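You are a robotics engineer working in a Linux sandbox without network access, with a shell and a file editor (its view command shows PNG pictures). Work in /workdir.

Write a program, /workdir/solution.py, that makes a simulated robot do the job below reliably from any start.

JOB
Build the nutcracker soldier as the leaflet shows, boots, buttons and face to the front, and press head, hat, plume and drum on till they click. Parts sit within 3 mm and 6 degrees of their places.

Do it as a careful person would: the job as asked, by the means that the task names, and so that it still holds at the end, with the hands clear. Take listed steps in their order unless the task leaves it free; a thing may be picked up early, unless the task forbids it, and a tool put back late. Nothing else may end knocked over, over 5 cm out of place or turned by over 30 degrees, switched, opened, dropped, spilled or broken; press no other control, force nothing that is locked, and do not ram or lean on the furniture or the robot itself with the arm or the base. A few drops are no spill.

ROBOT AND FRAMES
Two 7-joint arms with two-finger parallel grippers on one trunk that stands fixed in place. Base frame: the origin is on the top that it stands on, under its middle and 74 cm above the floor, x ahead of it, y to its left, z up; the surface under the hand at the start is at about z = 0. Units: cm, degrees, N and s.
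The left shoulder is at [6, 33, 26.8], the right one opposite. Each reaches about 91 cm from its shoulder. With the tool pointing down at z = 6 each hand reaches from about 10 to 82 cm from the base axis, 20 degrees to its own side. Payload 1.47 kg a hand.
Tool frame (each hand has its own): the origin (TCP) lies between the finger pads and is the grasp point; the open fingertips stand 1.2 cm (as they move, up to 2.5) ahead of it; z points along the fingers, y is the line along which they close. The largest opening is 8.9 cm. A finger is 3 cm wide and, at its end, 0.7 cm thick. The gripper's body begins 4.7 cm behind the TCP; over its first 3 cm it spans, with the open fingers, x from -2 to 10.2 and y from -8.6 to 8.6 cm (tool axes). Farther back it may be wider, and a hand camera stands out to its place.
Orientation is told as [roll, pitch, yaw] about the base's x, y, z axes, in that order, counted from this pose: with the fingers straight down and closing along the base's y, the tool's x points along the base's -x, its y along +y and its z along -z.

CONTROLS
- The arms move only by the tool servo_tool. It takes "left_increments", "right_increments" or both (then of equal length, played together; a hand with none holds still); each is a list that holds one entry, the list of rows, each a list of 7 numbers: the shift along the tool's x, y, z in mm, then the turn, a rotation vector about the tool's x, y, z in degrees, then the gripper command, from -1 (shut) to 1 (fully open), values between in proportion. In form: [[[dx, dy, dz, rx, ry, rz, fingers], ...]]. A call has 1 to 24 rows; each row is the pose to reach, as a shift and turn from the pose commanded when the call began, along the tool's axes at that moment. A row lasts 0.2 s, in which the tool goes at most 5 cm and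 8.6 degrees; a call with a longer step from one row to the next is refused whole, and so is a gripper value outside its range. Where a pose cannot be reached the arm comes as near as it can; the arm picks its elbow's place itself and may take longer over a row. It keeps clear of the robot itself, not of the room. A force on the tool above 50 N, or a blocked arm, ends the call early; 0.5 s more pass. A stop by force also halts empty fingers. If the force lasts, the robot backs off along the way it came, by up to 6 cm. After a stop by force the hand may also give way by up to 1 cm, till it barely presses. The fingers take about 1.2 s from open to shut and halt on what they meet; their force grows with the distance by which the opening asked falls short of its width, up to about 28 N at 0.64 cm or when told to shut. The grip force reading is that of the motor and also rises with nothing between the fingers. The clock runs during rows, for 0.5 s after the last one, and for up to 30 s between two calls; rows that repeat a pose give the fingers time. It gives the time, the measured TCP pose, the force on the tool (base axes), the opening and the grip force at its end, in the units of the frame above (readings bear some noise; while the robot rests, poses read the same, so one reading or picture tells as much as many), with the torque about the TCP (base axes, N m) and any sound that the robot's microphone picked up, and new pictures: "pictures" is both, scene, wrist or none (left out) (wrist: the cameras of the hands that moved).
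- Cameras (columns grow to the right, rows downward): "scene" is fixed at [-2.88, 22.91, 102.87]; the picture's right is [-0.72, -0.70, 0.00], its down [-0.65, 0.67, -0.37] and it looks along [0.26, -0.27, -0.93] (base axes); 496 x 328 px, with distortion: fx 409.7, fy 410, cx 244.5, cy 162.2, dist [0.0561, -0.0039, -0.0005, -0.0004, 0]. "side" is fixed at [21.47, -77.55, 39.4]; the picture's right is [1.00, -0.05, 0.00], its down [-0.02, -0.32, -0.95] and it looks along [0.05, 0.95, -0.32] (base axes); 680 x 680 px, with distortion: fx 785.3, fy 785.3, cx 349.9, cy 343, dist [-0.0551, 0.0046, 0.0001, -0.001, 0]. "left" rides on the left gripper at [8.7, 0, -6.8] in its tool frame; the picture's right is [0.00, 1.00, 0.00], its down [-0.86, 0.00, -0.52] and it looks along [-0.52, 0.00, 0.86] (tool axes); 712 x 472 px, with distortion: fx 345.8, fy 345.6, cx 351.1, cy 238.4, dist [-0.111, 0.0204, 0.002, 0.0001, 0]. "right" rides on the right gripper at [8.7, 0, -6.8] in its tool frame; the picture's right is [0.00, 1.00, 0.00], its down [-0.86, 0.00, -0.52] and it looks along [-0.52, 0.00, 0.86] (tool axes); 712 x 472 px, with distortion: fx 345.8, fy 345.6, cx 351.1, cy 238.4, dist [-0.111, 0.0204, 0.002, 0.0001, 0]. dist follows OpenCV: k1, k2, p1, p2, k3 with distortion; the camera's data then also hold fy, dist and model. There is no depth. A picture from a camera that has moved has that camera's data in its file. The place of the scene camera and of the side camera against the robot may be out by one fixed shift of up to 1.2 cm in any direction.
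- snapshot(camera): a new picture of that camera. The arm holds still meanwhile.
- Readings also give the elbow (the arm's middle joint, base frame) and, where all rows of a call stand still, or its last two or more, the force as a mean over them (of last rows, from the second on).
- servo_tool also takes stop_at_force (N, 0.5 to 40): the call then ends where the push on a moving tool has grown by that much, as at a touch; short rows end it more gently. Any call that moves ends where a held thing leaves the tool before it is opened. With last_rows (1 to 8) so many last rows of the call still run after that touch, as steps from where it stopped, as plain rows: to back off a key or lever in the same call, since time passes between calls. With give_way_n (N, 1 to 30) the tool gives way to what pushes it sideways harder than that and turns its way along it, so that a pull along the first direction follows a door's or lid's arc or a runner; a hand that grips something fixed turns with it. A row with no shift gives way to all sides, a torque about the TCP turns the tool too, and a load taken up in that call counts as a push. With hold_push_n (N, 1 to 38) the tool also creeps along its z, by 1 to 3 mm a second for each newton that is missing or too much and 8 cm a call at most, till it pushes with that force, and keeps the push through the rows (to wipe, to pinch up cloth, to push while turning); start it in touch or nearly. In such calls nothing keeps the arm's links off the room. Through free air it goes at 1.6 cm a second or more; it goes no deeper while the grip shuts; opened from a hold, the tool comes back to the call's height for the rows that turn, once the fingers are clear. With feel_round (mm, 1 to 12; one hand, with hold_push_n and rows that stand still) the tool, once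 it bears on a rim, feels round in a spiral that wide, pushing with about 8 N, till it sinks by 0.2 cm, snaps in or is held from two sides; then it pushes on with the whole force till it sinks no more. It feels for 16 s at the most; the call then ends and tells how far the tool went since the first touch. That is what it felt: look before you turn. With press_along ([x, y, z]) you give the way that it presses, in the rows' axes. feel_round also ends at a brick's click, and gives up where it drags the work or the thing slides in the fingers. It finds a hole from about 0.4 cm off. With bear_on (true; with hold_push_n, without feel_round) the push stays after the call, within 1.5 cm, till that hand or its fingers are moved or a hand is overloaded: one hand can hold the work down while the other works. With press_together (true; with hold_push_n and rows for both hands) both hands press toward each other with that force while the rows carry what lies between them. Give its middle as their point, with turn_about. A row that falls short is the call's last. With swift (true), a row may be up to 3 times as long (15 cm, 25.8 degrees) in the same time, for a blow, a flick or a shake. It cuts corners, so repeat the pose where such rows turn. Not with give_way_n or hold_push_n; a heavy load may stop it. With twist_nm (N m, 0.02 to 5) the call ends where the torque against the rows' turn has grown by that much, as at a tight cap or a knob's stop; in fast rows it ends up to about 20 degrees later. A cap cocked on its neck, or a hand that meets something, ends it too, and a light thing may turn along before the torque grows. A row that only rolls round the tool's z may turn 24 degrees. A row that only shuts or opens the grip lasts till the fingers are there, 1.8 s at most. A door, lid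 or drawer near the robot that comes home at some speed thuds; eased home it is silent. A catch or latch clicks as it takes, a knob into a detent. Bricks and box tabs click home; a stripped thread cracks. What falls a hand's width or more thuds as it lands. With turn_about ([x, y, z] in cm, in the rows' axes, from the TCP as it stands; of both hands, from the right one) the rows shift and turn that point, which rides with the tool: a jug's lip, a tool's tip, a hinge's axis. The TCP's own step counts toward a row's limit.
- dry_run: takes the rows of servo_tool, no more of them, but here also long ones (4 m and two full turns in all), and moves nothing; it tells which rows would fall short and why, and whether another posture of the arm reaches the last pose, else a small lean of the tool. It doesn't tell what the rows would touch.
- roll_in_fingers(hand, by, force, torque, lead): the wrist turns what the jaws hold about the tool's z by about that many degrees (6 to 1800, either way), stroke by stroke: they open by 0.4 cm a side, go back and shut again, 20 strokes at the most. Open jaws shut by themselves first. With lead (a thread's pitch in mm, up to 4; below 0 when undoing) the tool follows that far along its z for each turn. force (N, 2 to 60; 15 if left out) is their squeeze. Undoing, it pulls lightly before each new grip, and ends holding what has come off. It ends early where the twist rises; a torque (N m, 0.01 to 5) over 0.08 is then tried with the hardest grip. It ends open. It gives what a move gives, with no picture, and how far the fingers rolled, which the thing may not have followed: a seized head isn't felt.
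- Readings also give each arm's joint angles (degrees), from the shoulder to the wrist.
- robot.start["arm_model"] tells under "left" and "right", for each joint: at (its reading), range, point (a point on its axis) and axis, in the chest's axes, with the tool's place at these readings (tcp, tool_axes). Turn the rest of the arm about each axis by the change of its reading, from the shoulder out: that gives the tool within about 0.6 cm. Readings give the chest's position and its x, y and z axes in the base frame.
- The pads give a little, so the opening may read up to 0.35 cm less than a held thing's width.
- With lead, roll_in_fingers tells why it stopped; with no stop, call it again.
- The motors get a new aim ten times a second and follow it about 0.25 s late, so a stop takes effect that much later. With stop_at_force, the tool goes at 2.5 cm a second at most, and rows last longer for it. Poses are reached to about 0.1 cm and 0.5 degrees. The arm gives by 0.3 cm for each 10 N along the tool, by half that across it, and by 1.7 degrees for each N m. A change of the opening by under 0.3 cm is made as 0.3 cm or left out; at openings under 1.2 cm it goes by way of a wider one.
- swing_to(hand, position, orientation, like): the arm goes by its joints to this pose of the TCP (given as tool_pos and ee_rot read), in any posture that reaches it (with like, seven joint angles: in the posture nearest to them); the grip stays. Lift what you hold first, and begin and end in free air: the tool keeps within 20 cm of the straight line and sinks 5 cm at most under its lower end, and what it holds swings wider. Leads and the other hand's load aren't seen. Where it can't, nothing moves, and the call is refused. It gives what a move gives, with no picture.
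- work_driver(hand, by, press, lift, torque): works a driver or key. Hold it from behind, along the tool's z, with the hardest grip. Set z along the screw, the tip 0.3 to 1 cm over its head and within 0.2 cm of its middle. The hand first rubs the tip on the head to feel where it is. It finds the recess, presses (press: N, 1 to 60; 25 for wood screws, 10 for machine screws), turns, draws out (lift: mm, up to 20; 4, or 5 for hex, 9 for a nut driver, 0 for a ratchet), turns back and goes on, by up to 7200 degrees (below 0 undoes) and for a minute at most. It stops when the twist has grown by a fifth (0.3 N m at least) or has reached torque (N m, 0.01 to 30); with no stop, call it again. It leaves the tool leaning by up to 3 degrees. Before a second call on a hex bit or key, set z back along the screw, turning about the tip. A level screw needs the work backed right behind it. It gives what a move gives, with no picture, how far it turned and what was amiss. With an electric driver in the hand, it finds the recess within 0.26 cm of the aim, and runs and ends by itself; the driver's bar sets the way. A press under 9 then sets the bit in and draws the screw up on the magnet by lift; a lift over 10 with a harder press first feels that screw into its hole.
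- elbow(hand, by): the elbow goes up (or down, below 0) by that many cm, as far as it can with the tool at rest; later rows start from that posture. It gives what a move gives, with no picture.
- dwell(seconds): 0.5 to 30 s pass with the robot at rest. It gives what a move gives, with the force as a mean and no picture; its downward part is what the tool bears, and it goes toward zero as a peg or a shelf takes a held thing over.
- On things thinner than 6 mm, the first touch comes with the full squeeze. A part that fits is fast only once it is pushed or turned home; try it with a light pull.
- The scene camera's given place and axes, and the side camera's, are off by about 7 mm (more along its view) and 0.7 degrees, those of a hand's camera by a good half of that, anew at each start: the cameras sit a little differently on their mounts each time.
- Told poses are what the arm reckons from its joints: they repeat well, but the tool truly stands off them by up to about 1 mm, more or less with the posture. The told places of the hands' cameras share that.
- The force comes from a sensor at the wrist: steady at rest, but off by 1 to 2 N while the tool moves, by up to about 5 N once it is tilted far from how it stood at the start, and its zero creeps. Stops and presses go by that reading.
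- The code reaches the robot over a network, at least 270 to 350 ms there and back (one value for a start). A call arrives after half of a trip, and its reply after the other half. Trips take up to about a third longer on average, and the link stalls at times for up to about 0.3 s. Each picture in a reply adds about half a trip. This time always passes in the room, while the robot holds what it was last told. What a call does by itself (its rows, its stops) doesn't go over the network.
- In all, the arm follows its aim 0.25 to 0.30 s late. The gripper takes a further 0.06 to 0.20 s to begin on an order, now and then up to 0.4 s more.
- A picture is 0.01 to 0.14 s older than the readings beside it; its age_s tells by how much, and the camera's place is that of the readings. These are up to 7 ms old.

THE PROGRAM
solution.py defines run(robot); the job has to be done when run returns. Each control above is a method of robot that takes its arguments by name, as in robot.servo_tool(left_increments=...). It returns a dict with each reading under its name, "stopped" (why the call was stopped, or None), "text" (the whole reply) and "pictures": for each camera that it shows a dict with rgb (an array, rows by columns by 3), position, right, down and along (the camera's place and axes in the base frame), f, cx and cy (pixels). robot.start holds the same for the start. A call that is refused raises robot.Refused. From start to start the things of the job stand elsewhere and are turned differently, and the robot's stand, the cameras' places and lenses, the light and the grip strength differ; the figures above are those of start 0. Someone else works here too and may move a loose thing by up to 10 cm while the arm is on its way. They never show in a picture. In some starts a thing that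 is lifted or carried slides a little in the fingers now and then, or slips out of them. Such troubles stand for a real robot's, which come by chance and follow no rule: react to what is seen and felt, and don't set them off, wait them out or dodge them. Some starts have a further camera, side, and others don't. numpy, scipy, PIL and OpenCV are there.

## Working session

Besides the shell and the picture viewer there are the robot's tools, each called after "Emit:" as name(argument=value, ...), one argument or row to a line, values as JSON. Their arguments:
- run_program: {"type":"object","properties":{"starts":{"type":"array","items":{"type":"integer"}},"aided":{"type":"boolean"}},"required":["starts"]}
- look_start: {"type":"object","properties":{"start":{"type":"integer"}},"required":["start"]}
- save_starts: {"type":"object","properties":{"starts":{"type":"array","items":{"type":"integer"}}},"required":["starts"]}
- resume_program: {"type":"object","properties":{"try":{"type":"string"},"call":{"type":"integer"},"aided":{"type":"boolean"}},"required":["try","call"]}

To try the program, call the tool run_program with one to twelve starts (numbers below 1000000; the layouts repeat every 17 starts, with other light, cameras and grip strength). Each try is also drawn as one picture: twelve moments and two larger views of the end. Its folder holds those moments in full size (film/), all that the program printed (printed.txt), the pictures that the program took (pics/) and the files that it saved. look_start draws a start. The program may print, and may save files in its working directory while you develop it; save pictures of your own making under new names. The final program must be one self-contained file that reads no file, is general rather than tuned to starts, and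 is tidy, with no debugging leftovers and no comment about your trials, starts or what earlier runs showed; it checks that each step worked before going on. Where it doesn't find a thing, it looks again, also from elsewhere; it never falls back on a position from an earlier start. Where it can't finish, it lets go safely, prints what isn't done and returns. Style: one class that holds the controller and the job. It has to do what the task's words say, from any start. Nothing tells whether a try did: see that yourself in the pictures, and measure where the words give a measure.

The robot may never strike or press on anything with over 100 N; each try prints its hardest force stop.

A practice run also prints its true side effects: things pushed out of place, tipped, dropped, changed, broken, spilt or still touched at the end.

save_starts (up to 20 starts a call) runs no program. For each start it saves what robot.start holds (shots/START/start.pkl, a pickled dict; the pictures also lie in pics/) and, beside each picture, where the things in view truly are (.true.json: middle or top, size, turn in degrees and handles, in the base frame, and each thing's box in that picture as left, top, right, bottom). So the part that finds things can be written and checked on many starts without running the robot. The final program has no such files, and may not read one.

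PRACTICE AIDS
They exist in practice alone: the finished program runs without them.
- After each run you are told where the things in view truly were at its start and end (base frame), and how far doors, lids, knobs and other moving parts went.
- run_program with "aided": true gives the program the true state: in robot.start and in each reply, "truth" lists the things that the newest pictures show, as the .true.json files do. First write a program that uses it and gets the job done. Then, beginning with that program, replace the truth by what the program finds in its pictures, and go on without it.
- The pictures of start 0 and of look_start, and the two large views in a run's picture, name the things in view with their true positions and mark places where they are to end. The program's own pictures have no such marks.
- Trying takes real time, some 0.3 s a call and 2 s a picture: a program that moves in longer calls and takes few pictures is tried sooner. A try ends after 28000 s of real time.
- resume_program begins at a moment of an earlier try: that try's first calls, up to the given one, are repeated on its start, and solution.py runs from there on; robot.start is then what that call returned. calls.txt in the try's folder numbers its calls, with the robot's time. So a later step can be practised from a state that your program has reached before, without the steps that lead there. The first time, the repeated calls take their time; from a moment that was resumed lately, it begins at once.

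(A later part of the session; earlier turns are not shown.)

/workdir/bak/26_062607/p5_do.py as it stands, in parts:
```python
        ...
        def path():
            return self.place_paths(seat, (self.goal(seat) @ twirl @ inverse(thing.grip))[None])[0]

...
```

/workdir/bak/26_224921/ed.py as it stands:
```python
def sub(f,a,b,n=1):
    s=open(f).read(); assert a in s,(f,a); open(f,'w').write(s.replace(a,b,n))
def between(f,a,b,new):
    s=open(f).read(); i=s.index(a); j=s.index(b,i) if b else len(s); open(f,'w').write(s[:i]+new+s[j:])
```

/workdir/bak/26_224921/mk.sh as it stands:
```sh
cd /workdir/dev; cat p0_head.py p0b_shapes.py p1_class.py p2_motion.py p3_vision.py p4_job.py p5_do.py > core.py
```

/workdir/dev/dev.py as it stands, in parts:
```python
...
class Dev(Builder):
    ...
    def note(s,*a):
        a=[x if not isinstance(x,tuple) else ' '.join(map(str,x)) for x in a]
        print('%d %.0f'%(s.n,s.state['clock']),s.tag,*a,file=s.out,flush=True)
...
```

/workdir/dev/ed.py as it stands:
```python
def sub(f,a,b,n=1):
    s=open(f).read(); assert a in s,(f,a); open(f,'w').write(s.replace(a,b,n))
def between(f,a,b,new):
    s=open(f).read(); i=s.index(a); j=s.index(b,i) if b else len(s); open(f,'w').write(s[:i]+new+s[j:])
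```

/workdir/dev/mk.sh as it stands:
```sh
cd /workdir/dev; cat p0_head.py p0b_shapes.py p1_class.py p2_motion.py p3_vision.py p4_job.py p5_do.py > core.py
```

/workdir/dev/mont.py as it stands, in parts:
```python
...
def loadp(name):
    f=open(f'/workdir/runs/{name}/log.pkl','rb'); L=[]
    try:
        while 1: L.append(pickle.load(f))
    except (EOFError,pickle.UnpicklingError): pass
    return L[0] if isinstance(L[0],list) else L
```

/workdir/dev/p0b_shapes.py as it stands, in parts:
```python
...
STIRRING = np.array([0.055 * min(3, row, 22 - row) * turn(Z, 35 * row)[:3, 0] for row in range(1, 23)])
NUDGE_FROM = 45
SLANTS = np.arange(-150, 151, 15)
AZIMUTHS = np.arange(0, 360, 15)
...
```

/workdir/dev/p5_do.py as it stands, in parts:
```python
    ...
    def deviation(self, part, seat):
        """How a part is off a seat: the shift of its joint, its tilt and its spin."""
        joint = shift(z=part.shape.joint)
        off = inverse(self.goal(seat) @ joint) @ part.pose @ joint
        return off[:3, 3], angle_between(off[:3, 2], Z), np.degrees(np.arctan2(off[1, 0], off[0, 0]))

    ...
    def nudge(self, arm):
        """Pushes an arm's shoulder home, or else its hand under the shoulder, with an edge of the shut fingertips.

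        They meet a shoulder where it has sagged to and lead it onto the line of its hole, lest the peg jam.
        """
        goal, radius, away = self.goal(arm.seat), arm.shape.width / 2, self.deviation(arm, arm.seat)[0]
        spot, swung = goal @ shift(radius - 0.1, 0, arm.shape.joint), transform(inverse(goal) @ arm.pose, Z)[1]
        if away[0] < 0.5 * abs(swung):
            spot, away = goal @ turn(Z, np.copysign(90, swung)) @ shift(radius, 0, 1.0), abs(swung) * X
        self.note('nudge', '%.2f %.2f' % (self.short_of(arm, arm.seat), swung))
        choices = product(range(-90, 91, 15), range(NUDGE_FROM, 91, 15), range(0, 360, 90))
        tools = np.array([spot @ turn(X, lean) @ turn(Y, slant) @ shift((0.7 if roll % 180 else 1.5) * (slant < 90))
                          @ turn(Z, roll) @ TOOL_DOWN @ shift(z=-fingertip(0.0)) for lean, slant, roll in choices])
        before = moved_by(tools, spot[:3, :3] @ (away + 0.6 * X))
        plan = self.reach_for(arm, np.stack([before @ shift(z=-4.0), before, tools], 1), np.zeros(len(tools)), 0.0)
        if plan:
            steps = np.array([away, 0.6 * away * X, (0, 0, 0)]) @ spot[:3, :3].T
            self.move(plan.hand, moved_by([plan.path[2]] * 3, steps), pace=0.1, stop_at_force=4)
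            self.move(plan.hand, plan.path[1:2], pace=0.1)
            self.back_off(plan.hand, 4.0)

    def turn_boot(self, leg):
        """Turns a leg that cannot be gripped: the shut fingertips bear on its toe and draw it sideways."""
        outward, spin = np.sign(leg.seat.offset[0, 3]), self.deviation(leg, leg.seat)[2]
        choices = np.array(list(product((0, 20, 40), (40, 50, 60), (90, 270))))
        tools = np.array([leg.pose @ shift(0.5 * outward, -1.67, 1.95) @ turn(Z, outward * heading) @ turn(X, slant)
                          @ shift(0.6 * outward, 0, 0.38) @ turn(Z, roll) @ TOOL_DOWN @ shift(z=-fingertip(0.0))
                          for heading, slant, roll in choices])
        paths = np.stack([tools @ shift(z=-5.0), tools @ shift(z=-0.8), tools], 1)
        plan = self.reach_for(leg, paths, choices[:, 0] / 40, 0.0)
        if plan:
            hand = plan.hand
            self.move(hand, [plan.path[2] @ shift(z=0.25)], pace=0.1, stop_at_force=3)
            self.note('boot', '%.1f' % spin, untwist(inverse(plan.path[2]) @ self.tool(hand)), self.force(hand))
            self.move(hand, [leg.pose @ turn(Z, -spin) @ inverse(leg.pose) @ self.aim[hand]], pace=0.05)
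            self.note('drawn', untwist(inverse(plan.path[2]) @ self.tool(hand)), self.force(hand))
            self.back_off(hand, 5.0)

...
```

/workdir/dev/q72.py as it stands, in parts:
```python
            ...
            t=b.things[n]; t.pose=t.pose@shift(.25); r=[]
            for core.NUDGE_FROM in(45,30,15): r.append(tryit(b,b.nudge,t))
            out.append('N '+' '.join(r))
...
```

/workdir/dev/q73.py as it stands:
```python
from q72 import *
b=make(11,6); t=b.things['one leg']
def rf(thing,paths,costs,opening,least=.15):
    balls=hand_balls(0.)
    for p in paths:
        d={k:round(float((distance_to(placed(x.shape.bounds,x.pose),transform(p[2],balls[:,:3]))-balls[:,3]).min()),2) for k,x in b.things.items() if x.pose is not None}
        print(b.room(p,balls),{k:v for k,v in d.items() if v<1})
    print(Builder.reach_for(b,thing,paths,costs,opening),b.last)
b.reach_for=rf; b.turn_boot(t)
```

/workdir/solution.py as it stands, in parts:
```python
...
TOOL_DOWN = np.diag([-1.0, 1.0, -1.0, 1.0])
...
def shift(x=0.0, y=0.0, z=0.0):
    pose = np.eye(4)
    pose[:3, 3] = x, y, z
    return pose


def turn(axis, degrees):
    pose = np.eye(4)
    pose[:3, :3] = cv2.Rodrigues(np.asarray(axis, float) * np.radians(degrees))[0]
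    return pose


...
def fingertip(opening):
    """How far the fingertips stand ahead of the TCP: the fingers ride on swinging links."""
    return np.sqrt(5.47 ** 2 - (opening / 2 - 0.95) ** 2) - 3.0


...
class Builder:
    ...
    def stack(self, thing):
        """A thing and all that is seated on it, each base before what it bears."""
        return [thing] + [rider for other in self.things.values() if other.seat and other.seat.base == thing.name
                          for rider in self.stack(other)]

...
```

```bash
cd /workdir/dev; export OMP_NUM_THREADS=1 OPENBLAS_NUM_THREADS=1; sed -i 's/product((0, 20, 40), (40, 50, 60), (90, 270))/product((-20, 0, 20, 40), (35, 45, 55, 65), (0, 180))/; s#choices\[:, 0\] / 40, 0.0#np.abs(choices[:, 0]) / 40, 0.0#' p5_do.py; sh mk.sh; python q73.py; sed -i 's/for core.NUDGE_FROM in(45,30,15)/for core.NUDGE_FROM in()/' q72.py; python q72.py 0 > o0.txt & python q72.py 1 > o1.txt; wait; sort -n o0.txt o1.txt
```

```text
[ 1.   -1.09 -1.54] {'plinth': 0.45, 'coat': -1.54, 'head': -0.03, 'one leg': -0.38, 'other leg': 0.82, 'one arm': 0.49}
[ 1.   -0.75 -1.14] {'plinth': 0.45, 'coat': -1.14, 'head': 0.24, 'one leg': -0.38, 'other leg': 0.82, 'one arm': 0.49}
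[ 1.    0.21 -0.32] {'plinth': 0.46, 'coat': 0.01, 'one leg': -0.32, 'other leg': 0.79}
[ 1.    0.21 -0.32] {'plinth': 0.46, 'coat': 0.1, 'one leg': -0.32, 'other leg': 0.79}
[ 1.    0.33 -0.29] {'plinth': 0.42, 'one leg': -0.29, 'other leg': 0.76}
[ 1.    0.33 -0.29] {'plinth': 0.42, 'one leg': -0.29, 'other leg': 0.76}
[ 1.    0.14 -0.28] {'plinth': 0.03, 'one leg': -0.28, 'other leg': 0.74}
[ 1.    0.14 -0.28] {'plinth': 0.03, 'one leg': -0.28, 'other leg': 0.74}
[ 1.   -0.48 -0.93] {'plinth': 0.35, 'coat': -0.93, 'head': 0.47, 'one leg': -0.11, 'one arm': 0.26}
[ 1.   -0.42 -0.77] {'plinth': 0.35, 'coat': -0.77, 'head': 0.73, 'one leg': -0.11, 'one arm': 0.26}
[ 1.    0.18 -0.07] {'plinth': 0.23, 'coat': 0.37, 'one leg': -0.07}
[ 1.    0.18 -0.07] {'plinth': 0.23, 'leaflet': 0.18, 'coat': 0.37, 'one leg': -0.07}
[ 1.    0.08 -0.13] {'plinth': 0.08, 'one leg': -0.13}
[-0.03 -0.63 -0.75] {'plinth': 0.08, 'leaflet': -0.75, 'one leg': -0.13}
[ 1.   -0.03 -0.21] {'plinth': -0.03, 'one leg': -0.21}
[-1.46 -1.68 -1.73] {'plinth': -0.03, 'leaflet': -1.73, 'one leg': -0.21}
[ 1.   -0.4  -0.77] {'plinth': 0.23, 'coat': -0.77, 'head': 0.94, 'one leg': -0.21, 'one arm': 0.02}
[ 1.   -0.4  -0.77] {'plinth': 0.23, 'leaflet': 0.42, 'coat': -0.77, 'one leg': -0.21, 'one arm': 0.02}
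[ 1.    0.15 -0.16] {'plinth': 0.06, 'coat': 0.42, 'one leg': -0.16}
[-0.67 -0.81 -0.83] {'plinth': 0.06, 'leaflet': -0.83, 'coat': 0.42, 'one leg': -0.16}
[ 1.   -0.23 -0.23] {'plinth': -0.23, 'one leg': -0.13}
[-2.52 -2.17 -2.1 ] {'plinth': -0.23, 'leaflet': -2.1, 'one leg': -0.13}
[-1.71 -0.87 -0.71] {'plinth': -0.31, 'leaflet': -0.71, 'one leg': -0.21}
[-4.34 -3.5  -3.34] {'plinth': -0.31, 'leaflet': -3.34, 'one leg': -0.21}
[ 1.   -0.46 -0.9 ] {'plinth': 0.36, 'coat': -0.9, 'one leg': -0.19, 'one arm': -0.58}
[ 1.   -0.46 -0.9 ] {'plinth': 0.36, 'coat': -0.9, 'one leg': -0.19, 'one arm': -0.71}
[-0.37  0.09 -0.15] {'plinth': 0.09, 'leaflet': 0.7, 'coat': 0.45, 'one leg': -0.15, 'one arm': 0.57}
[-1.16 -0.63 -0.53] {'plinth': 0.09, 'leaflet': -0.53, 'coat': 0.45, 'one leg': -0.15, 'one arm': 0.57}
[-3.44 -2.31 -2.1 ] {'plinth': -0.39, 'leaflet': -2.1, 'one leg': -0.13}
[-3.44 -2.31 -2.1 ] {'plinth': -0.39, 'leaflet': -2.1, 'one leg': -0.13}
[-6.58 -5.03 -4.7 ] {'plinth': -0.65, 'leaflet': -4.7, 'one leg': -0.21}
[-6.58 -5.03 -4.7 ] {'plinth': -0.65, 'leaflet': -4.7, 'one leg': -0.21}
0 [28.  1.] -99 grip - boot - | grip - boot r0(5) | grip - boot - | grip - boot r0(3) | N  | N  | N  | N 
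1 [39. -2.] -80 grip - boot l0(4) | grip - boot l0(14) | grip - boot - | grip - boot l0(10) | N  | N  | N  | N 
2 [29.  5.] -149 grip - boot r0(4) | grip - boot r-0(12) | grip - boot - | grip - boot r-0(10) | N  | N  | N  | N 
3 [34. 11.] 119 grip - boot l-0(4) | grip - boot l-0(14) | grip - boot - | grip - boot l-0(10) | N  | N  | N  | N 
4 [32. -4.] -79 grip - boot l0(2) | grip - boot l0(10) | grip - boot - | grip - boot l0(6) | N  | N  | N  | N 
5 [36. -2.] -51 grip - boot l0(4) | grip - boot l-0(12) | grip - boot - | grip - boot l-0(9) | N  | N  | N  | N 
6 [22.  7.] -43 grip - boot - | grip - boot - | grip - boot - | grip - boot - | N  | N  | N  | N 
7 [33. -2.] -59 grip - boot l0(4) | grip - boot l-0(10) | grip - boot - | grip - boot l-0(7) | N  | N  | N  | N 
8 [35.  1.] -21 grip - boot l-0(4) | grip - boot l-0(14) | grip - boot - | grip - boot l-0(10) | N  | N  | N  | N 
9 [37.  7.] 22 grip - boot r0(4) | grip - boot l-0(14) | grip - boot - | grip - boot l-0(10) | N  | N  | N  | N 
10 [27.  8.] -110 grip - boot r0(2) | grip - boot r-0(11) | grip - boot - | grip - boot r-0(7) | N  | N  | N  | N 
11 [38.  8.] 8 grip - boot l-0(4) | grip - boot l-0(14) | grip - boot - | grip - boot l-0(10) | N  | N  | N  | N 
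12 [38. -1.] 2 grip - boot r0(4) | grip - boot l0(14) | grip - boot - | grip - boot l0(10) | N  | N  | N  | N 
13 [19.  9.] 1 grip - boot l-0(2) | grip - boot l0(1) | grip - boot - | grip - boot l0(1) | N  | N  | N  | N 
14 [35. 15.] 93 grip - boot l0(4) | grip - boot l-0(14) | grip - boot - | grip - boot l-0(10) | N  | N  | N  | N 
15 [44. 13.] 70 grip - boot - | grip - boot r1(6) | grip - boot - | grip - boot r1(2) | N  | N  | N  | N 
16 [20. -3.] 157 grip - boot r-0(4) | grip - boot r-0(14) | grip - boot - | grip - boot r-0(10) | N  | N  | N  | N Traceback (most recent call last):
  File "/workdir/dev/q73.py", line 9, in <module>
    b.reach_for=rf; b.turn_boot(t)
                    ~~~~~~~~~~~^^^
  File "/workdir/dev/core.py", line 2272, in turn_boot
    plan = self.reach_for(leg, paths, np.abs(choices[:, 0]) / 40, 0.0)
  File "/workdir/dev/q73.py", line 8, in rf
    print(Builder.reach_for(b,thing,paths,costs,opening),b.last)
          ~~~~~~~~~~~~~~~~~^^^^^^^^^^^^^^^^^^^^^^^^^^^^^
  File "/workdir/dev/core.py", line 2172, in reach_for
    self.set_fingers(plan.hand, opening)
    ~~~~~~~~~~~~~~~~^^^^^^^^^^^^^^^^^^^^
  File "/workdir/dev/q72.py", line 14, in sf
    def sf(*a): raise Found
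                ^^^^^^^^^^^
q72.Found
```

```bash
cd /workdir/dev; export OMP_NUM_THREADS=1 OPENBLAS_NUM_THREADS=1; cat > e2.py <<'E'
from ed import *
between('p5_do.py','''        outward, spin = np.sign(leg.seat''','''        paths = np.stack([tools @ shift(z=-5.0), tools @ shift(z=-0.8), tools], 1)''','''        spin = self.deviation(leg, leg.seat)[2]
        choices = np.array(list(product(range(-45, 46, 15), (42, 50, 58), (-0.8, 0, 0.8), (0, 180))))
        tools = np.array([leg.pose @ shift(0.52 * np.sign(heading), -1.67, 1.95) @ turn(Z, heading) @ turn(X, slant)
                          @ shift(aside, 0, 0.38) @ turn(Z, roll) @ TOOL_DOWN @ shift(z=-fingertip(0.0))
                          for heading, slant, aside, roll in choices])
''')
E
PYTHONPATH=. python e2.py; sh mk.sh;  python q72.py 0 > o0.txt & python q72.py 1 > o1.txt; wait; sort -n o0.txt o1.txt | sed 's/grip - //g;s/| N.*//'; ls *.py | tr '\n' ' ' | sed 's/q[0-9]*.py//g'; cat ../runs/036_start1016/solution.py
```

```text
0 [28.  1.] -99 boot - | boot r0(12) | boot - | boot r0(7) 
1 [39. -2.] -80 boot l0(14) | boot l0(34) | boot - | boot l0(24) 
2 [29.  5.] -149 boot r1(13) | boot r0(28) | boot - | boot r0(24) 
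3 [34. 11.] 119 boot l-0(12) | boot l0(30) | boot - | boot l0(20) 
4 [32. -4.] -79 boot l0(14) | boot r1(8) | boot - | boot r1(1) 
5 [36. -2.] -51 boot l-0(14) | boot l-0(30) | boot - | boot l-0(20) 
6 [22.  7.] -43 boot l0(4) | boot - | boot - | boot - 
7 [33. -2.] -59 boot l-0(14) | boot l-0(10) | boot - | boot l-0(8) 
8 [35.  1.] -21 boot l-0(14) | boot l-0(34) | boot - | boot l-0(24) 
9 [37.  7.] 22 boot l-0(8) | boot l-0(34) | boot - | boot l-0(24) 
10 [27.  8.] -110 boot r-0(2) | boot r0(17) | boot - | boot r0(10) 
11 [38.  8.] 8 boot l-0(6) | boot l-0(34) | boot - | boot l-0(24) 
12 [38. -1.] 2 boot r0(14) | boot l-0(34) | boot - | boot l0(24) 
13 [19.  9.] 1 boot l-0(12) | boot l-0(2) | boot - | boot l-0(2) 
14 [35. 15.] 93 boot l0(14) | boot l0(34) | boot - | boot l0(24) 
15 [44. 13.] 70 boot - | boot l1(13) | boot - | boot r1(3) 
16 [20. -3.] 157 boot r-0(12) | boot r0(32) | boot - | boot r-0(24) 
au.py c1.py c2.py c3.py c4.py chk.py core.py dev.py dims.py e.py e1.py e10.py e11.py e12.py e13.py e14.py e15.py e16.py e17.py e18.py e2.py e3.py e4.py e5.py e6.py e7.py e8.py e9.py e_.py ed.py ex.py fb.py final.py final_023.py final_035.py final_037.py full.py lg.py mem.py mem2.py mont.py p0_head.py p0b_shapes.py p1_class.py p2_motion.py p3_vision.py p4_job.py p5_do.py                                                                          res.py rp.py shapes0.py st.py stub.py survey.py sv.py t1.py t10.py t11.py t12.py t13.py t14.py t15.py t16.py t17.py t2.py t3.py t4.py t5.py t6.py t7.py t8.py t9.py te.py tm.py tour.py tp.py t t t tr.py tr2.py truth.py tt.py tv.py vis0.py x1.py x2.py x3.py import sys
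sys.path.insert(0,'/workdir/dev')
from e11 import run
```

```bash
cd /workdir/dev; cat > e3.py <<'E'
from ed import *
sub('p0b_shapes.py','NUDGE_FROM = 45\n','')
sub('p5_do.py','choices = product(range(-90, 91, 15), range(NUDGE_FROM, 91, 15), range(0, 360, 90))','choices = np.array(list(product(range(-90, 91, 15), range(30, 91, 15), range(0, 360, 90))))')
sub('p5_do.py','''        plan = self.reach_for(arm, np.stack([before @ shift(z=-4.0), before, tools], 1), np.zeros(len(tools)), 0.0)
''','''        paths = np.stack([before @ shift(z=-4.0), before, tools], 1)
        plan = self.reach_for(arm, paths, 2.0 * (choices[:, 1] < 45), 0.0)
''')
E
PYTHONPATH=. python e3.py; sh mk.sh; cat tv.py | head -30; cat > x20.py <<'E'
import dev
from dev import *
from tv import compare
class T(Dev):
    spoiled=False; fake=None
    def deviation(s,part,seat):
        d=super().deviation(part,seat)
        return d if s.fake is None else (d[0],d[1],s.fake)
    def true_legs(s,tag):
        tr=s.state.get('truth',[]); P=[x for x in tr if 'plinth' in x['name']]
        s.note('TRUE',tag,[(x['name'].split()[-1],np.round(x['centre'],2).tolist(),x.get('turn',x.get('yaw'))) for x in tr if any(k in x['name'] for k in('plinth','booted','soldier arm'))])
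    def reach_for(s,thing,paths,costs,opening,least=.15):
        if thing.kind=='arm': costs=-costs
        return super().reach_for(thing,paths,costs,opening,least)
    def audit(s,thing):
        super().audit(thing); s.true_legs(thing.name)
        if thing.name=='plinth' and s.things['plume'].clicked and not s.spoiled:
            s.spoiled=True; r=np.random.default_rng(int(s.state['clock']*10))
            for n in('one leg','other leg'):
                s.fake=r.choice([-9,9]); s.note('SPOIL',n,-s.fake); s.turn_boot(s.things[n]); s.fake=None
                s.audit(s.things[n])
            s.audit(thing)
def run(robot): dev.run(robot,T)
E
python - <<'E'
import sys; sys.path.insert(0,'/workdir/dev')
from mont import loadp
L=loadp('034_start120'); print([r for t,r in L[1:] if r.get('truth')][0]['truth'][0])
E
printf "import sys\nsys.path.insert(0,'/workdir/dev')\nfrom x20 import run\n" > ../solution.py
```

```text
from core import *
import pickle,sys,time,glob,warnings; warnings.simplefilter('ignore')
from mont import mont,loadp
OFF=dict(leg=(0,-.5),arm=(-.81,0),head=(0,-.24))
NAMES={'leaflet':'leaflet','plinth':'plinth','leg':'leg','coat':'coat','arm':'arm','head':'head','plume':'plume','soldier hat':'hat','staff':'staff','drum':'drum','rack':'rack','tin':'tin','glass':'glass'}
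def kind_of(n): return next((k for w,k in NAMES.items() if w in n and 'twine' not in n),None)
def centre(t):
    k=t.name.split()[-1]; return transform(t.pose,[*OFF.get(k,(0,0)),t.shape.height/2])
def compare(t,T):
    k=t.name.split()[-1]; c=centre(t); C=[q for q in T if kind_of(q['name'])==k]
    if not C: return None
    q=min(C,key=lambda q:np.linalg.norm(c[:2]-q['centre'][:2])); d=c-q['centre']
    if k in('leaflet','glass','tin'): d[2]=0
    dy=0 if t.shape.turns_freely else wrap(np.degrees(np.arctan2(t.pose[1,0],t.pose[0,0]))-q['yaw'])
    return d,dy,angle_between(t.pose[:3,2],Z)-q['tilt'],q
def scene(b): return [one for t in b.opaque() for one in placed(t.shape.solids,t.pose)]
def overlay(b,v,names=None):
    im=v.rgb.copy(); sc=scene(b)+v.robot
    for t in b.things.values():
        if t.pose is None or names and t.name not in names: continue
        e=model_edges(placed(t.shape.solids,t.pose),sc,v,b.camera(v))
        for p in to_pixels(v,e.spots): cv2.circle(im,(int(p[0]*16),int(p[1]*16)),12,(0,255,255),-1,cv2.LINE_AA,4)
    return im
def load(name,tags=('survey',)):
    L=loadp(name); b=Builder(Record(start=L[0][1])); V=[]
    for t,r in L:
        if t in tags:
            for h,p in r.get('pictures',{}).items(): b.state=r; V.append(b.view_from(h,p))
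    return b,V
if __name__=='__main__':
{'name': 'nutcracker plinth', 'centre': [38.7, -1.9, 1.6], 'size': [14.0, 10.4, 3.1], 'yaw': -80.0, 'tilt': 0, 'foot_top_z': [0.0, 3.1]}
```

Emit:
run_program(
  starts=[1048,1065,1050,1039,1046,1053,1038,1049,1045,1051],
  aided=true,
)

```text
start 1048: the program ran to its end; ended at 1200 s after 396 calls; force stops 0; side effects: none; picture: runs/042_start1048/film.png
truly, at the start (base frame, cm): nutcracker plinth middle [37.8, 7.6, 1.6], turned 8.0 degrees; booted leg middle [20.6, 44.2, 1.0], turned -176.0 degrees; booted leg middle [19.1, 21.4, 1.1], turned -167.0 degrees; soldier coat middle [41.3, 21.6, 3.9], turned 24.0 degrees; soldier arm middle [25.1, 50.5, 3.7], turned -143.0 degrees; soldier arm middle [14.3, 24.8, 3.7], turned -147.0 degrees; gilt staff middle [39.9, 30.2, 8.3], turned -90.0 degrees; soldier head middle [24.1, -18.0, 1.9], turned 114.0 degrees; soldier hat middle [26.0, -5.2, 1.9], turned 45.0 degrees; hat plume middle [39.7, 36.1, 3.2], turned -90.0 degrees; toy drum middle [34.3, -16.7, 1.4], turned -162.0 degrees; art brush middle [39.0, 58.2, 12.6], turned -72.0 degrees; art brush middle [40.0, 58.8, 12.6], turned -40.0 degrees; art brush middle [40.5, 60.5, 12.6], turned 8.0 degrees; art brush middle [39.8, 61.5, 12.5], turned 5.0 degrees; nutcracker leaflet middle [58.4, -1.9, 13.3], turned -93.0 degrees
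truly, at the end (base frame, cm): nutcracker plinth middle [37.8, 7.7, 1.6], turned 9.0 degrees; booted leg middle [36.5, 7.8, 5.3], turned 9.0 degrees; booted leg middle [39.0, 8.1, 5.3], turned 9.0 degrees; soldier coat middle [37.7, 8.5, 12.7], turned 9.0 degrees; soldier arm middle [40.3, 8.9, 11.6], turned 8.0 degrees; soldier arm middle [35.0, 8.1, 11.6], turned -172.0 degrees; gilt staff middle [32.4, 5.6, 8.2], turned 123.0 degrees; soldier head middle [37.7, 8.2, 17.8], turned 10.0 degrees; soldier hat middle [37.7, 8.5, 20.9], turned 160.0 degrees; hat plume middle [37.7, 8.5, 23.6], turned 115.0 degrees; toy drum middle [42.5, 5.6, 3.2], turned -109.0 degrees
The head has not clicked yet.
The staff is not true yet.
The arm is not true yet.
The soldier is built.
real 1143 cpu 110 mem 214

start 1065: the program ran to its end; ended at 1215 s after 400 calls; force stops 0; side effects: none; picture: runs/042_start1065/film.png
truly, at the start (base frame, cm): nutcracker plinth middle [37.8, 7.6, 1.6], turned 8.0 degrees; booted leg middle [20.6, 44.2, 1.0], turned -176.0 degrees; booted leg middle [19.1, 21.4, 1.1], turned -167.0 degrees; soldier coat middle [41.3, 21.6, 3.9], turned 24.0 degrees; soldier arm middle [25.1, 50.5, 3.7], turned -143.0 degrees; soldier arm middle [14.3, 24.8, 3.7], turned -147.0 degrees; gilt staff middle [39.9, 30.2, 8.3], turned -90.0 degrees; soldier head middle [24.1, -18.0, 1.9], turned 114.0 degrees; soldier hat middle [26.0, -5.2, 1.9], turned 45.0 degrees; hat plume middle [39.7, 36.1, 3.2], turned -90.0 degrees; toy drum middle [34.3, -16.7, 1.4], turned -162.0 degrees; art brush middle [39.0, 58.2, 12.6], turned -72.0 degrees; nutcracker leaflet middle [58.4, -1.9, 13.3], turned -93.0 degrees; art brush middle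 [40.0, 58.8, 12.6], turned -40.0 degrees; art brush middle [40.5, 60.5, 12.6], turned 8.0 degrees; art brush middle [39.8, 61.5, 12.5], turned 5.0 degrees
truly, at the end (base frame, cm): nutcracker plinth middle [37.9, 7.7, 1.6], turned 9.0 degrees; booted leg middle [36.6, 7.8, 5.3], turned 11.0 degrees; booted leg middle [39.1, 8.2, 5.3], turned 7.0 degrees; soldier coat middle [37.8, 8.5, 12.7], turned 10.0 degrees; soldier arm middle [40.4, 9.1, 11.6], turned 11.0 degrees; soldier arm middle [35.1, 8.0, 11.6], turned -170.0 degrees; gilt staff middle [32.5, 5.7, 8.2], turned 144.0 degrees; soldier head middle [37.8, 8.2, 17.8], turned 12.0 degrees; soldier hat middle [37.7, 8.5, 20.9], turned 11.0 degrees; hat plume middle [37.7, 8.5, 23.6], turned 131.0 degrees; toy drum middle [42.6, 5.6, 3.2], turned -108.0 degrees
The head has not clicked yet.
The staff is not true yet.
The soldier is built.
real 1179 cpu 147 mem 265

start 1050: the program ran to its end; ended at 869 s after 294 calls; force stops 0; side effects: none; picture: runs/042_start1050/film.png
truly, at the start (base frame, cm): nutcracker plinth middle [18.6, 8.8, 1.6], turned 1.0 degrees; booted leg middle [32.1, 42.8, 3.3], turned 31.0 degrees; booted leg middle [37.4, 25.4, 4.8], turned 71.0 degrees; soldier coat middle [42.5, -21.6, 3.9], turned -164.0 degrees; soldier arm middle [43.4, 38.2, 3.7], turned -71.0 degrees; soldier arm middle [22.7, 20.8, 3.7], turned -75.0 degrees; gilt staff middle [33.7, 34.1, 8.3], turned -90.0 degrees; soldier head middle [22.4, -17.0, 1.9], turned 100.0 degrees; soldier hat middle [18.3, -4.4, 1.9], turned -90.0 degrees; hat plume middle [33.5, 39.9, 3.2], turned -91.0 degrees; toy drum middle [18.0, -11.5, 1.4], turned -57.0 degrees; nutcracker leaflet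 middle [51.6, 6.3, 13.3], turned -92.0 degrees; art brush middle [34.0, 63.2, 12.6], turned -72.0 degrees; art brush middle [35.0, 63.8, 12.6], turned -40.0 degrees; art brush middle [35.5, 65.5, 12.6], turned 8.0 degrees; art brush middle [34.8, 66.5, 12.5], turned 5.0 degrees
truly, at the end (base frame, cm): nutcracker plinth middle [18.5, 8.8, 1.6], turned 1.0 degrees; booted leg middle [19.8, 9.2, 5.3], turned 0.0 degrees; booted leg middle [17.3, 9.1, 5.3], turned 2.0 degrees; soldier coat middle [18.5, 9.7, 12.7], turned 1.0 degrees; soldier arm middle [21.2, 9.8, 11.6], turned 0.0 degrees; soldier arm middle [15.8, 9.6, 11.6], turned 180.0 degrees; gilt staff middle [13.0, 7.5, 8.2], turned 172.0 degrees; soldier head middle [18.6, 9.4, 17.8], turned 1.0 degrees; soldier hat middle [18.5, 9.7, 20.9], turned -134.0 degrees; hat plume middle [18.5, 9.7, 23.6], turned 179.0 degrees; toy drum middle [22.9, 6.1, 3.2], turned -70.0 degrees
The coat slid in the fingers.
The arm slid in the fingers.
The arm slid in the fingers.
The head has not clicked yet.
The arm is not true yet.
The soldier is built.
real 860 cpu 87 mem 230

start 1039: the program ran to its end; ended at 1078 s after 465 calls; force stops 0; side effects: none; picture: runs/042_start1039/film.png
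truly, at the start (base frame, cm): nutcracker plinth middle [29.4, 5.1, 1.6], turned -149.0 degrees; booted leg middle [26.0, 45.7, 1.1], turned -149.0 degrees; booted leg middle [41.8, 41.3, 4.8], turned 42.0 degrees; soldier coat middle [23.9, -10.2, 3.9], turned -62.0 degrees; soldier arm middle [31.9, 18.0, 3.7], turned 148.0 degrees; soldier arm middle [37.7, 17.7, 3.7], turned 126.0 degrees; gilt staff middle [36.4, 28.6, 8.3], turned -82.0 degrees; soldier head middle [19.0, -18.7, 1.9], turned 132.0 degrees; soldier hat middle [34.8, -7.4, 1.9], turned -107.0 degrees; hat plume middle [35.4, 34.4, 3.2], turned -82.0 degrees; toy drum middle [39.5, -19.7, 1.4], turned -129.0 degrees; nutcracker leaflet middle [59.4, -0.8, 13.3], turned -87.0 degrees; art brush middle [39.0, 58.2, 12.6], turned -72.0 degrees; drying rack middle [28.9, 30.5, 1.2], turned -82.0 degrees; art brush middle [40.0, 58.8, 12.6], turned -40.0 degrees; art brush middle [40.5, 60.5, 12.6], turned 8.0 degrees
truly, at the end (base frame, cm): nutcracker plinth middle [29.6, 4.9, 1.6], turned -149.0 degrees; booted leg middle [30.7, 5.3, 5.3], turned -144.0 degrees; booted leg middle [28.6, 4.0, 5.3], turned -150.0 degrees; soldier coat middle [30.0, 4.2, 12.7], turned -148.0 degrees; soldier arm middle [27.7, 2.7, 11.6], turned -148.0 degrees; soldier arm middle [32.3, 5.7, 11.6], turned 32.0 degrees; gilt staff middle [33.8, 8.8, 8.2], turned 11.0 degrees; soldier head middle [29.8, 4.4, 17.8], turned -148.0 degrees; soldier hat middle [30.0, 4.2, 20.9], turned 120.0 degrees; hat plume middle [30.0, 4.2, 23.6], turned -176.0 degrees; toy drum middle [39.5, -19.7, 1.4], turned -129.0 degrees; drying rack middle [28.9, 30.6, 1.2], turned -82.0 degrees; nutcracker leaflet middle [59.4, -0.8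, 13.3], turned -87.0 degrees
The leg is not true yet.
The coat slid in the fingers.
The arm slid in the fingers.
The head has not clicked yet.
Not done: drum
real 1002 cpu 110 mem 224

start 1046: the program ran to its end; ended at 1452 s after 490 calls; force stops 0; side effects: none; picture: runs/042_start1046/film.png
truly, at the start (base frame, cm): nutcracker plinth middle [37.0, 6.9, 1.6], turned 22.0 degrees; booted leg middle [45.8, 37.7, 1.1], turned 26.0 degrees; booted leg middle [43.7, 35.9, 4.8], turned -116.0 degrees; soldier coat middle [16.5, 0.2, 3.9], turned -53.0 degrees; soldier arm middle [20.3, 21.2, 3.7], turned 20.0 degrees; soldier arm middle [33.3, 18.8, 3.7], turned -90.0 degrees; gilt staff middle [36.0, 28.8, 8.3], turned -87.0 degrees; soldier head middle [19.0, -15.4, 1.9], turned -175.0 degrees; soldier hat middle [42.7, -8.6, 1.9], turned -5.0 degrees; hat plume middle [35.5, 34.7, 3.2], turned -87.0 degrees; toy drum middle [43.9, -14.9, 1.4], turned -93.0 degrees; nutcracker leaflet middle [60.1, 8.9, 13.3], turned -91.0 degrees; art brush middle [39.0, 58.2, 12.6], turned -72.0 degrees; drying rack middle [28.6, 31.3, 1.2], turned -87.0 degrees; art brush middle [40.0, 58.8, 12.6], turned -40.0 degrees; art brush middle [40.5, 60.5, 12.6], turned 8.0 degrees
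truly, at the end (base frame, cm): nutcracker plinth middle [37.2, 6.8, 1.6], turned 21.0 degrees; booted leg middle [35.9, 6.6, 5.3], turned 19.0 degrees; booted leg middle [38.2, 7.6, 5.3], turned 23.0 degrees; soldier coat middle [36.9, 7.6, 12.7], turned 21.0 degrees; soldier arm middle [34.4, 6.5, 11.6], turned -157.0 degrees; soldier arm middle [39.3, 8.6, 11.6], turned 23.0 degrees; gilt staff middle [32.4, 3.7, 8.2], turned -26.0 degrees; soldier head middle [37.0, 7.3, 17.8], turned 23.0 degrees; soldier hat middle [36.9, 7.6, 20.9], turned -102.0 degrees; hat plume middle [36.9, 7.6, 23.6], turned -156.0 degrees; toy drum middle [42.2, 5.8, 3.2], turned 137.0 degrees
The leg slipped out of the fingers.
The leg is not true yet.
The leg is not true yet.
The coat is not true yet.
The head slid in the fingers.
The head has not clicked yet.
The arm is not true yet.
The arm is not true yet.
The soldier is built.
real 1389 cpu 127 mem 271

start 1053: the program ran to its end; ended at 1085 s after 372 calls; force stops 0; side effects: none; picture: runs/042_start1053/film.png
truly, at the start (base frame, cm): nutcracker plinth middle [20.3, -2.7, 1.6], turned 157.0 degrees; booted leg middle [19.6, 13.9, 1.0], turned -1.0 degrees; booted leg middle [35.7, 35.7, 1.0], turned 161.0 degrees; soldier coat middle [11.7, 12.1, 3.9], turned -93.0 degrees; soldier arm middle [5.0, 14.3, 3.7], turned -119.0 degrees; soldier arm middle [48.1, 31.7, 3.7], turned 125.0 degrees; gilt staff middle [34.1, 21.1, 8.3], turned -98.0 degrees; soldier head middle [24.5, -14.8, 2.6], turned -125.0 degrees; soldier hat middle [35.3, -10.9, 1.9], turned -75.0 degrees; hat plume middle [34.8, 27.0, 3.2], turned -98.0 degrees; toy drum middle [19.5, -22.2, 1.4], turned -113.0 degrees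; art brush middle [34.0, 53.2, 12.6], turned -72.0 degrees; nutcracker leaflet middle [52.2, 5.2, 13.3], turned -84.0 degrees; art brush middle [35.0, 53.8, 12.6], turned -40.0 degrees; drying rack middle [27.4, 24.9, 1.2], turned -98.0 degrees; art brush middle [35.5, 55.5, 12.6], turned 8.0 degrees
truly, at the end (base frame, cm): nutcracker plinth middle [20.3, -2.9, 1.6], turned 158.0 degrees; booted leg middle [19.0, -2.7, 5.3], turned 160.0 degrees; booted leg middle [21.3, -3.6, 5.3], turned 158.0 degrees; soldier coat middle [19.9, -3.7, 12.7], turned 158.0 degrees; soldier arm middle [17.4, -2.7, 11.6], turned 158.0 degrees; soldier arm middle [22.4, -4.7, 11.6], turned -24.0 degrees; gilt staff middle [25.9, -3.9, 8.2], turned 138.0 degrees; soldier head middle [20.0, -3.4, 17.8], turned 161.0 degrees; soldier hat middle [19.9, -3.7, 20.9], turned 27.0 degrees; hat plume middle [19.9, -3.7, 23.6], turned 178.0 degrees; toy drum middle [17.3, 1.3, 3.2], turned -76.0 degrees
The leg is not true yet.
The head has not clicked yet.
The leg is not true yet.
The arm is not true yet.
The arm is not true yet.
The arm is not true yet.
The soldier is built.
real 1044 cpu 102 mem 223

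start 1038: the program ran to its end; ended at 1327 s after 433 calls; force stops 0; side effects: none; picture: runs/042_start1038/film.png
truly, at the start (base frame, cm): nutcracker plinth middle [38.7, -1.9, 1.6], turned -80.0 degrees; booted leg middle [46.2, 21.0, 1.1], turned 170.0 degrees; booted leg middle [18.6, 22.6, 4.8], turned -32.0 degrees; soldier coat middle [13.8, 5.1, 3.9], turned -91.0 degrees; soldier arm middle [21.7, 6.0, 3.7], turned 104.0 degrees; soldier arm middle [29.1, 38.7, 3.7], turned 48.0 degrees; gilt staff middle [42.2, 25.1, 8.3], turned -88.0 degrees; soldier head middle [25.3, -11.0, 1.9], turned -147.0 degrees; soldier hat middle [40.5, -14.4, 1.9], turned -161.0 degrees; hat plume middle [41.8, 30.9, 3.2], turned -88.0 degrees; toy drum middle [29.6, -22.5, 1.4], turned -117.0 degrees; drying rack middle [34.9, 27.7, 1.2], turned -88.0 degrees; nutcracker leaflet middle [57.6, 7.2, 13.3], turned -89.0 degrees; art brush middle [39.0, 53.2, 12.6], turned -72.0 degrees; art brush middle [40.0, 53.8, 12.6], turned -40.0 degrees; art brush middle [40.5, 55.5, 12.6], turned 8.0 degrees
truly, at the end (base frame, cm): nutcracker plinth middle [38.9, -1.9, 1.6], turned -79.0 degrees; booted leg middle [39.4, -3.1, 5.3], turned -81.0 degrees; booted leg middle [38.9, -0.6, 5.3], turned -79.0 degrees; soldier coat middle [39.7, -1.8, 12.7], turned -79.0 degrees; soldier arm middle [39.3, 0.9, 11.6], turned 99.0 degrees; soldier arm middle [40.2, -4.5, 11.6], turned -79.0 degrees; gilt staff middle [36.6, 3.3, 8.2], turned 175.0 degrees; soldier head middle [39.4, -1.8, 17.8], turned -79.0 degrees; soldier hat middle [39.7, -1.8, 20.9], turned 180.0 degrees; hat plume middle [39.7, -1.8, 23.6], turned 146.0 degrees; toy drum middle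 [36.9, -6.7, 3.2], turned -61.0 degrees
The arm slipped out of the fingers.
The head has not clicked yet.
The plume slid in the fingers.
The leg is not true yet.
The leg is not true yet.
The leg is not true yet.
The arm is not true yet.
The soldier is built.
real 1280 cpu 156 mem 257

start 1049: the program ran to its end; ended at 1377 s after 449 calls; force stops 0; side effects: none; picture: runs/042_start1049/film.png
truly, at the start (base frame, cm): nutcracker plinth middle [38.0, -0.9, 1.6], turned 2.0 degrees; booted leg middle [30.1, 18.5, 2.8], turned 41.0 degrees; booted leg middle [52.9, 33.1, 4.8], turned 140.0 degrees; soldier coat middle [21.5, -7.9, 3.9], turned -105.0 degrees; soldier arm middle [21.3, 34.7, 3.7], turned -50.0 degrees; soldier arm middle [46.2, 11.4, 3.7], turned 32.0 degrees; gilt staff middle [43.7, 24.1, 8.3], turned -90.0 degrees; soldier head middle [17.4, -16.4, 2.6], turned -105.0 degrees; soldier hat middle [45.2, -12.6, 1.9], turned -88.0 degrees; hat plume middle [43.5, 30.0, 3.2], turned -90.0 degrees; toy drum middle [26.6, -20.9, 1.4], turned -83.0 degrees; art brush middle [44.0, 53.2, 12.6], turned -72.0 degrees; art brush middle [45.0, 53.8, 12.6], turned -40.0 degrees; art brush middle [45.5, 55.5, 12.6], turned 8.0 degrees; art brush middle [44.8, 56.5, 12.5], turned 5.0 degrees; drying rack middle [36.5, 27.0, 1.2], turned -90.0 degrees
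truly, at the end (base frame, cm): nutcracker plinth middle [38.1, -0.9, 1.6], turned 2.0 degrees; booted leg middle [39.3, -0.5, 5.3], turned 0.0 degrees; booted leg middle [36.9, -0.6, 5.3], turned 3.0 degrees; soldier coat middle [38.1, 0.0, 12.7], turned 4.0 degrees; soldier arm middle [35.4, -0.2, 11.6], turned -176.0 degrees; soldier arm middle [40.8, 0.2, 11.6], turned 4.0 degrees; gilt staff middle [32.5, -2.3, 8.2], turned 132.0 degrees; soldier head middle [38.1, -0.3, 17.8], turned 4.0 degrees; soldier hat middle [38.1, 0.0, 20.9], turned -54.0 degrees; hat plume middle [38.1, 0.0, 23.6], turned -101.0 degrees; toy drum middle [42.5, -3.5, 3.2], turned -171.0 degrees
The arm slipped out of the fingers.
The arm slid in the fingers.
The arm slid in the fingers.
The arm slid in the fingers.
The arm slid in the fingers.
The head has not clicked yet.
The leg is not true yet.
The leg is not true yet.
The leg is not true yet.
The arm is not true yet.
The arm is not true yet.
The arm is not true yet.
The staff is not true yet.
The soldier is built.
real 1316 cpu 123 mem 311

start 1045: the program ran to its end; ended at 1145 s after 374 calls; force stops 0; side effects: none; picture: runs/042_start1045/film.png
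truly, at the start (base frame, cm): nutcracker plinth middle [34.9, 0.6, 1.6], turned -21.0 degrees; booted leg middle [16.6, 32.3, 1.0], turned -41.0 degrees; booted leg middle [23.5, 11.1, 1.4], turned 141.0 degrees; soldier coat middle [9.9, -16.9, 3.9], turned 149.0 degrees; soldier arm middle [44.2, 12.5, 3.7], turned -151.0 degrees; soldier arm middle [14.4, 2.8, 3.7], turned 0.0 degrees; gilt staff middle [38.7, 19.1, 8.3], turned -90.0 degrees; soldier head middle [26.8, -24.4, 1.9], turned -138.0 degrees; soldier hat middle [32.8, -12.6, 1.9], turned -58.0 degrees; hat plume middle [38.5, 25.0, 3.2], turned -90.0 degrees; toy drum middle [44.0, -22.0, 1.4], turned -97.0 degrees; nutcracker leaflet middle [60.7, -1.0, 13.3], turned -90.0 degrees; drying rack middle [31.5, 22.0, 1.2], turned -90.0 degrees; art brush middle [39.0, 48.2, 12.6], turned -72.0 degrees; wood stain tin middle [36.5, -49.0, 5.9], turned -105.0 degrees; art brush middle [40.0, 48.8, 12.6], turned -40.0 degrees
truly, at the end (base frame, cm): nutcracker plinth middle [34.7, 0.7, 1.6], turned -21.0 degrees; booted leg middle [33.6, 1.4, 5.3], turned -21.0 degrees; booted leg middle [36.0, 0.5, 5.3], turned -21.0 degrees; soldier coat middle [35.0, 1.5, 12.7], turned -20.0 degrees; soldier arm middle [32.4, 2.4, 11.6], turned 159.0 degrees; soldier arm middle [37.5, 0.7, 11.6], turned -20.0 degrees; gilt staff middle [29.0, 1.5, 8.2], turned 155.0 degrees; soldier head middle [34.9, 1.2, 17.8], turned -19.0 degrees; soldier hat middle [35.0, 1.5, 20.9], turned -45.0 degrees; hat plume middle [35.0, 1.5, 23.6], turned -49.0 degrees; toy drum middle [37.8, -3.4, 3.2], turned -27.0 degrees
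The leg did not go in.
The leg did not go in.
The leg slid in the fingers.
The leg slid in the fingers.
The leg is not true yet.
The leg is not true yet.
The head has not clicked yet.
The arm is not true yet.
The soldier is built.
real 1280 cpu 230 mem 281

start 1051: the program ran to its end; ended at 1116 s after 368 calls; force stops 0; side effects: none; picture: runs/042_start1051/film.png
truly, at the start (base frame, cm): nutcracker plinth middle [35.3, 14.5, 1.6], turned 93.0 degrees; booted leg middle [53.7, 33.4, 1.1], turned -3.0 degrees; booted leg middle [24.4, 32.6, 4.8], turned 16.0 degrees; soldier coat middle [31.1, -22.8, 3.9], turned -101.0 degrees; soldier arm middle [19.9, 12.3, 3.7], turned -112.0 degrees; soldier arm middle [48.0, 22.3, 3.7], turned 29.0 degrees; gilt staff middle [35.7, 35.7, 8.3], turned -100.0 degrees; soldier head middle [30.7, -11.3, 1.9], turned -165.0 degrees; soldier hat middle [48.0, 4.4, 1.9], turned -155.0 degrees; hat plume middle [36.6, 41.6, 3.2], turned -100.0 degrees; toy drum middle [46.9, -13.6, 1.4], turned -107.0 degrees; drying rack middle [29.2, 39.8, 1.2], turned -100.0 degrees; nutcracker leaflet middle [65.4, 10.7, 13.3], turned -90.0 degrees; art brush middle [44.0, 63.2, 12.6], turned -72.0 degrees; art brush middle [45.0, 63.8, 12.6], turned -40.0 degrees; art brush middle [45.5, 65.5, 12.6], turned 8.0 degrees
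truly, at the end (base frame, cm): nutcracker plinth middle [35.3, 14.5, 1.6], turned 94.0 degrees; booted leg middle [35.1, 13.2, 5.3], turned 93.0 degrees; booted leg middle [34.9, 15.7, 5.3], turned 92.0 degrees; soldier coat middle [34.4, 14.4, 12.7], turned 93.0 degrees; soldier arm middle [34.7, 11.8, 11.6], turned -86.0 degrees; soldier arm middle [34.2, 17.1, 11.6], turned 93.0 degrees; gilt staff middle [36.8, 9.0, 8.2], turned -145.0 degrees; soldier head middle [34.7, 14.4, 17.8], turned 95.0 degrees; soldier hat middle [34.4, 14.4, 20.9], turned -60.0 degrees; hat plume middle [34.4, 14.4, 23.6], turned -174.0 degrees; toy drum middle [37.8, 19.0, 3.2], turned 78.0 degrees
The head has not clicked yet.
The arm is not true yet.
The leg is not true yet.
The arm is not true yet.
The leg is not true yet.
The leg is not true yet.
The soldier is built.
real 1086 cpu 112 mem 254
```

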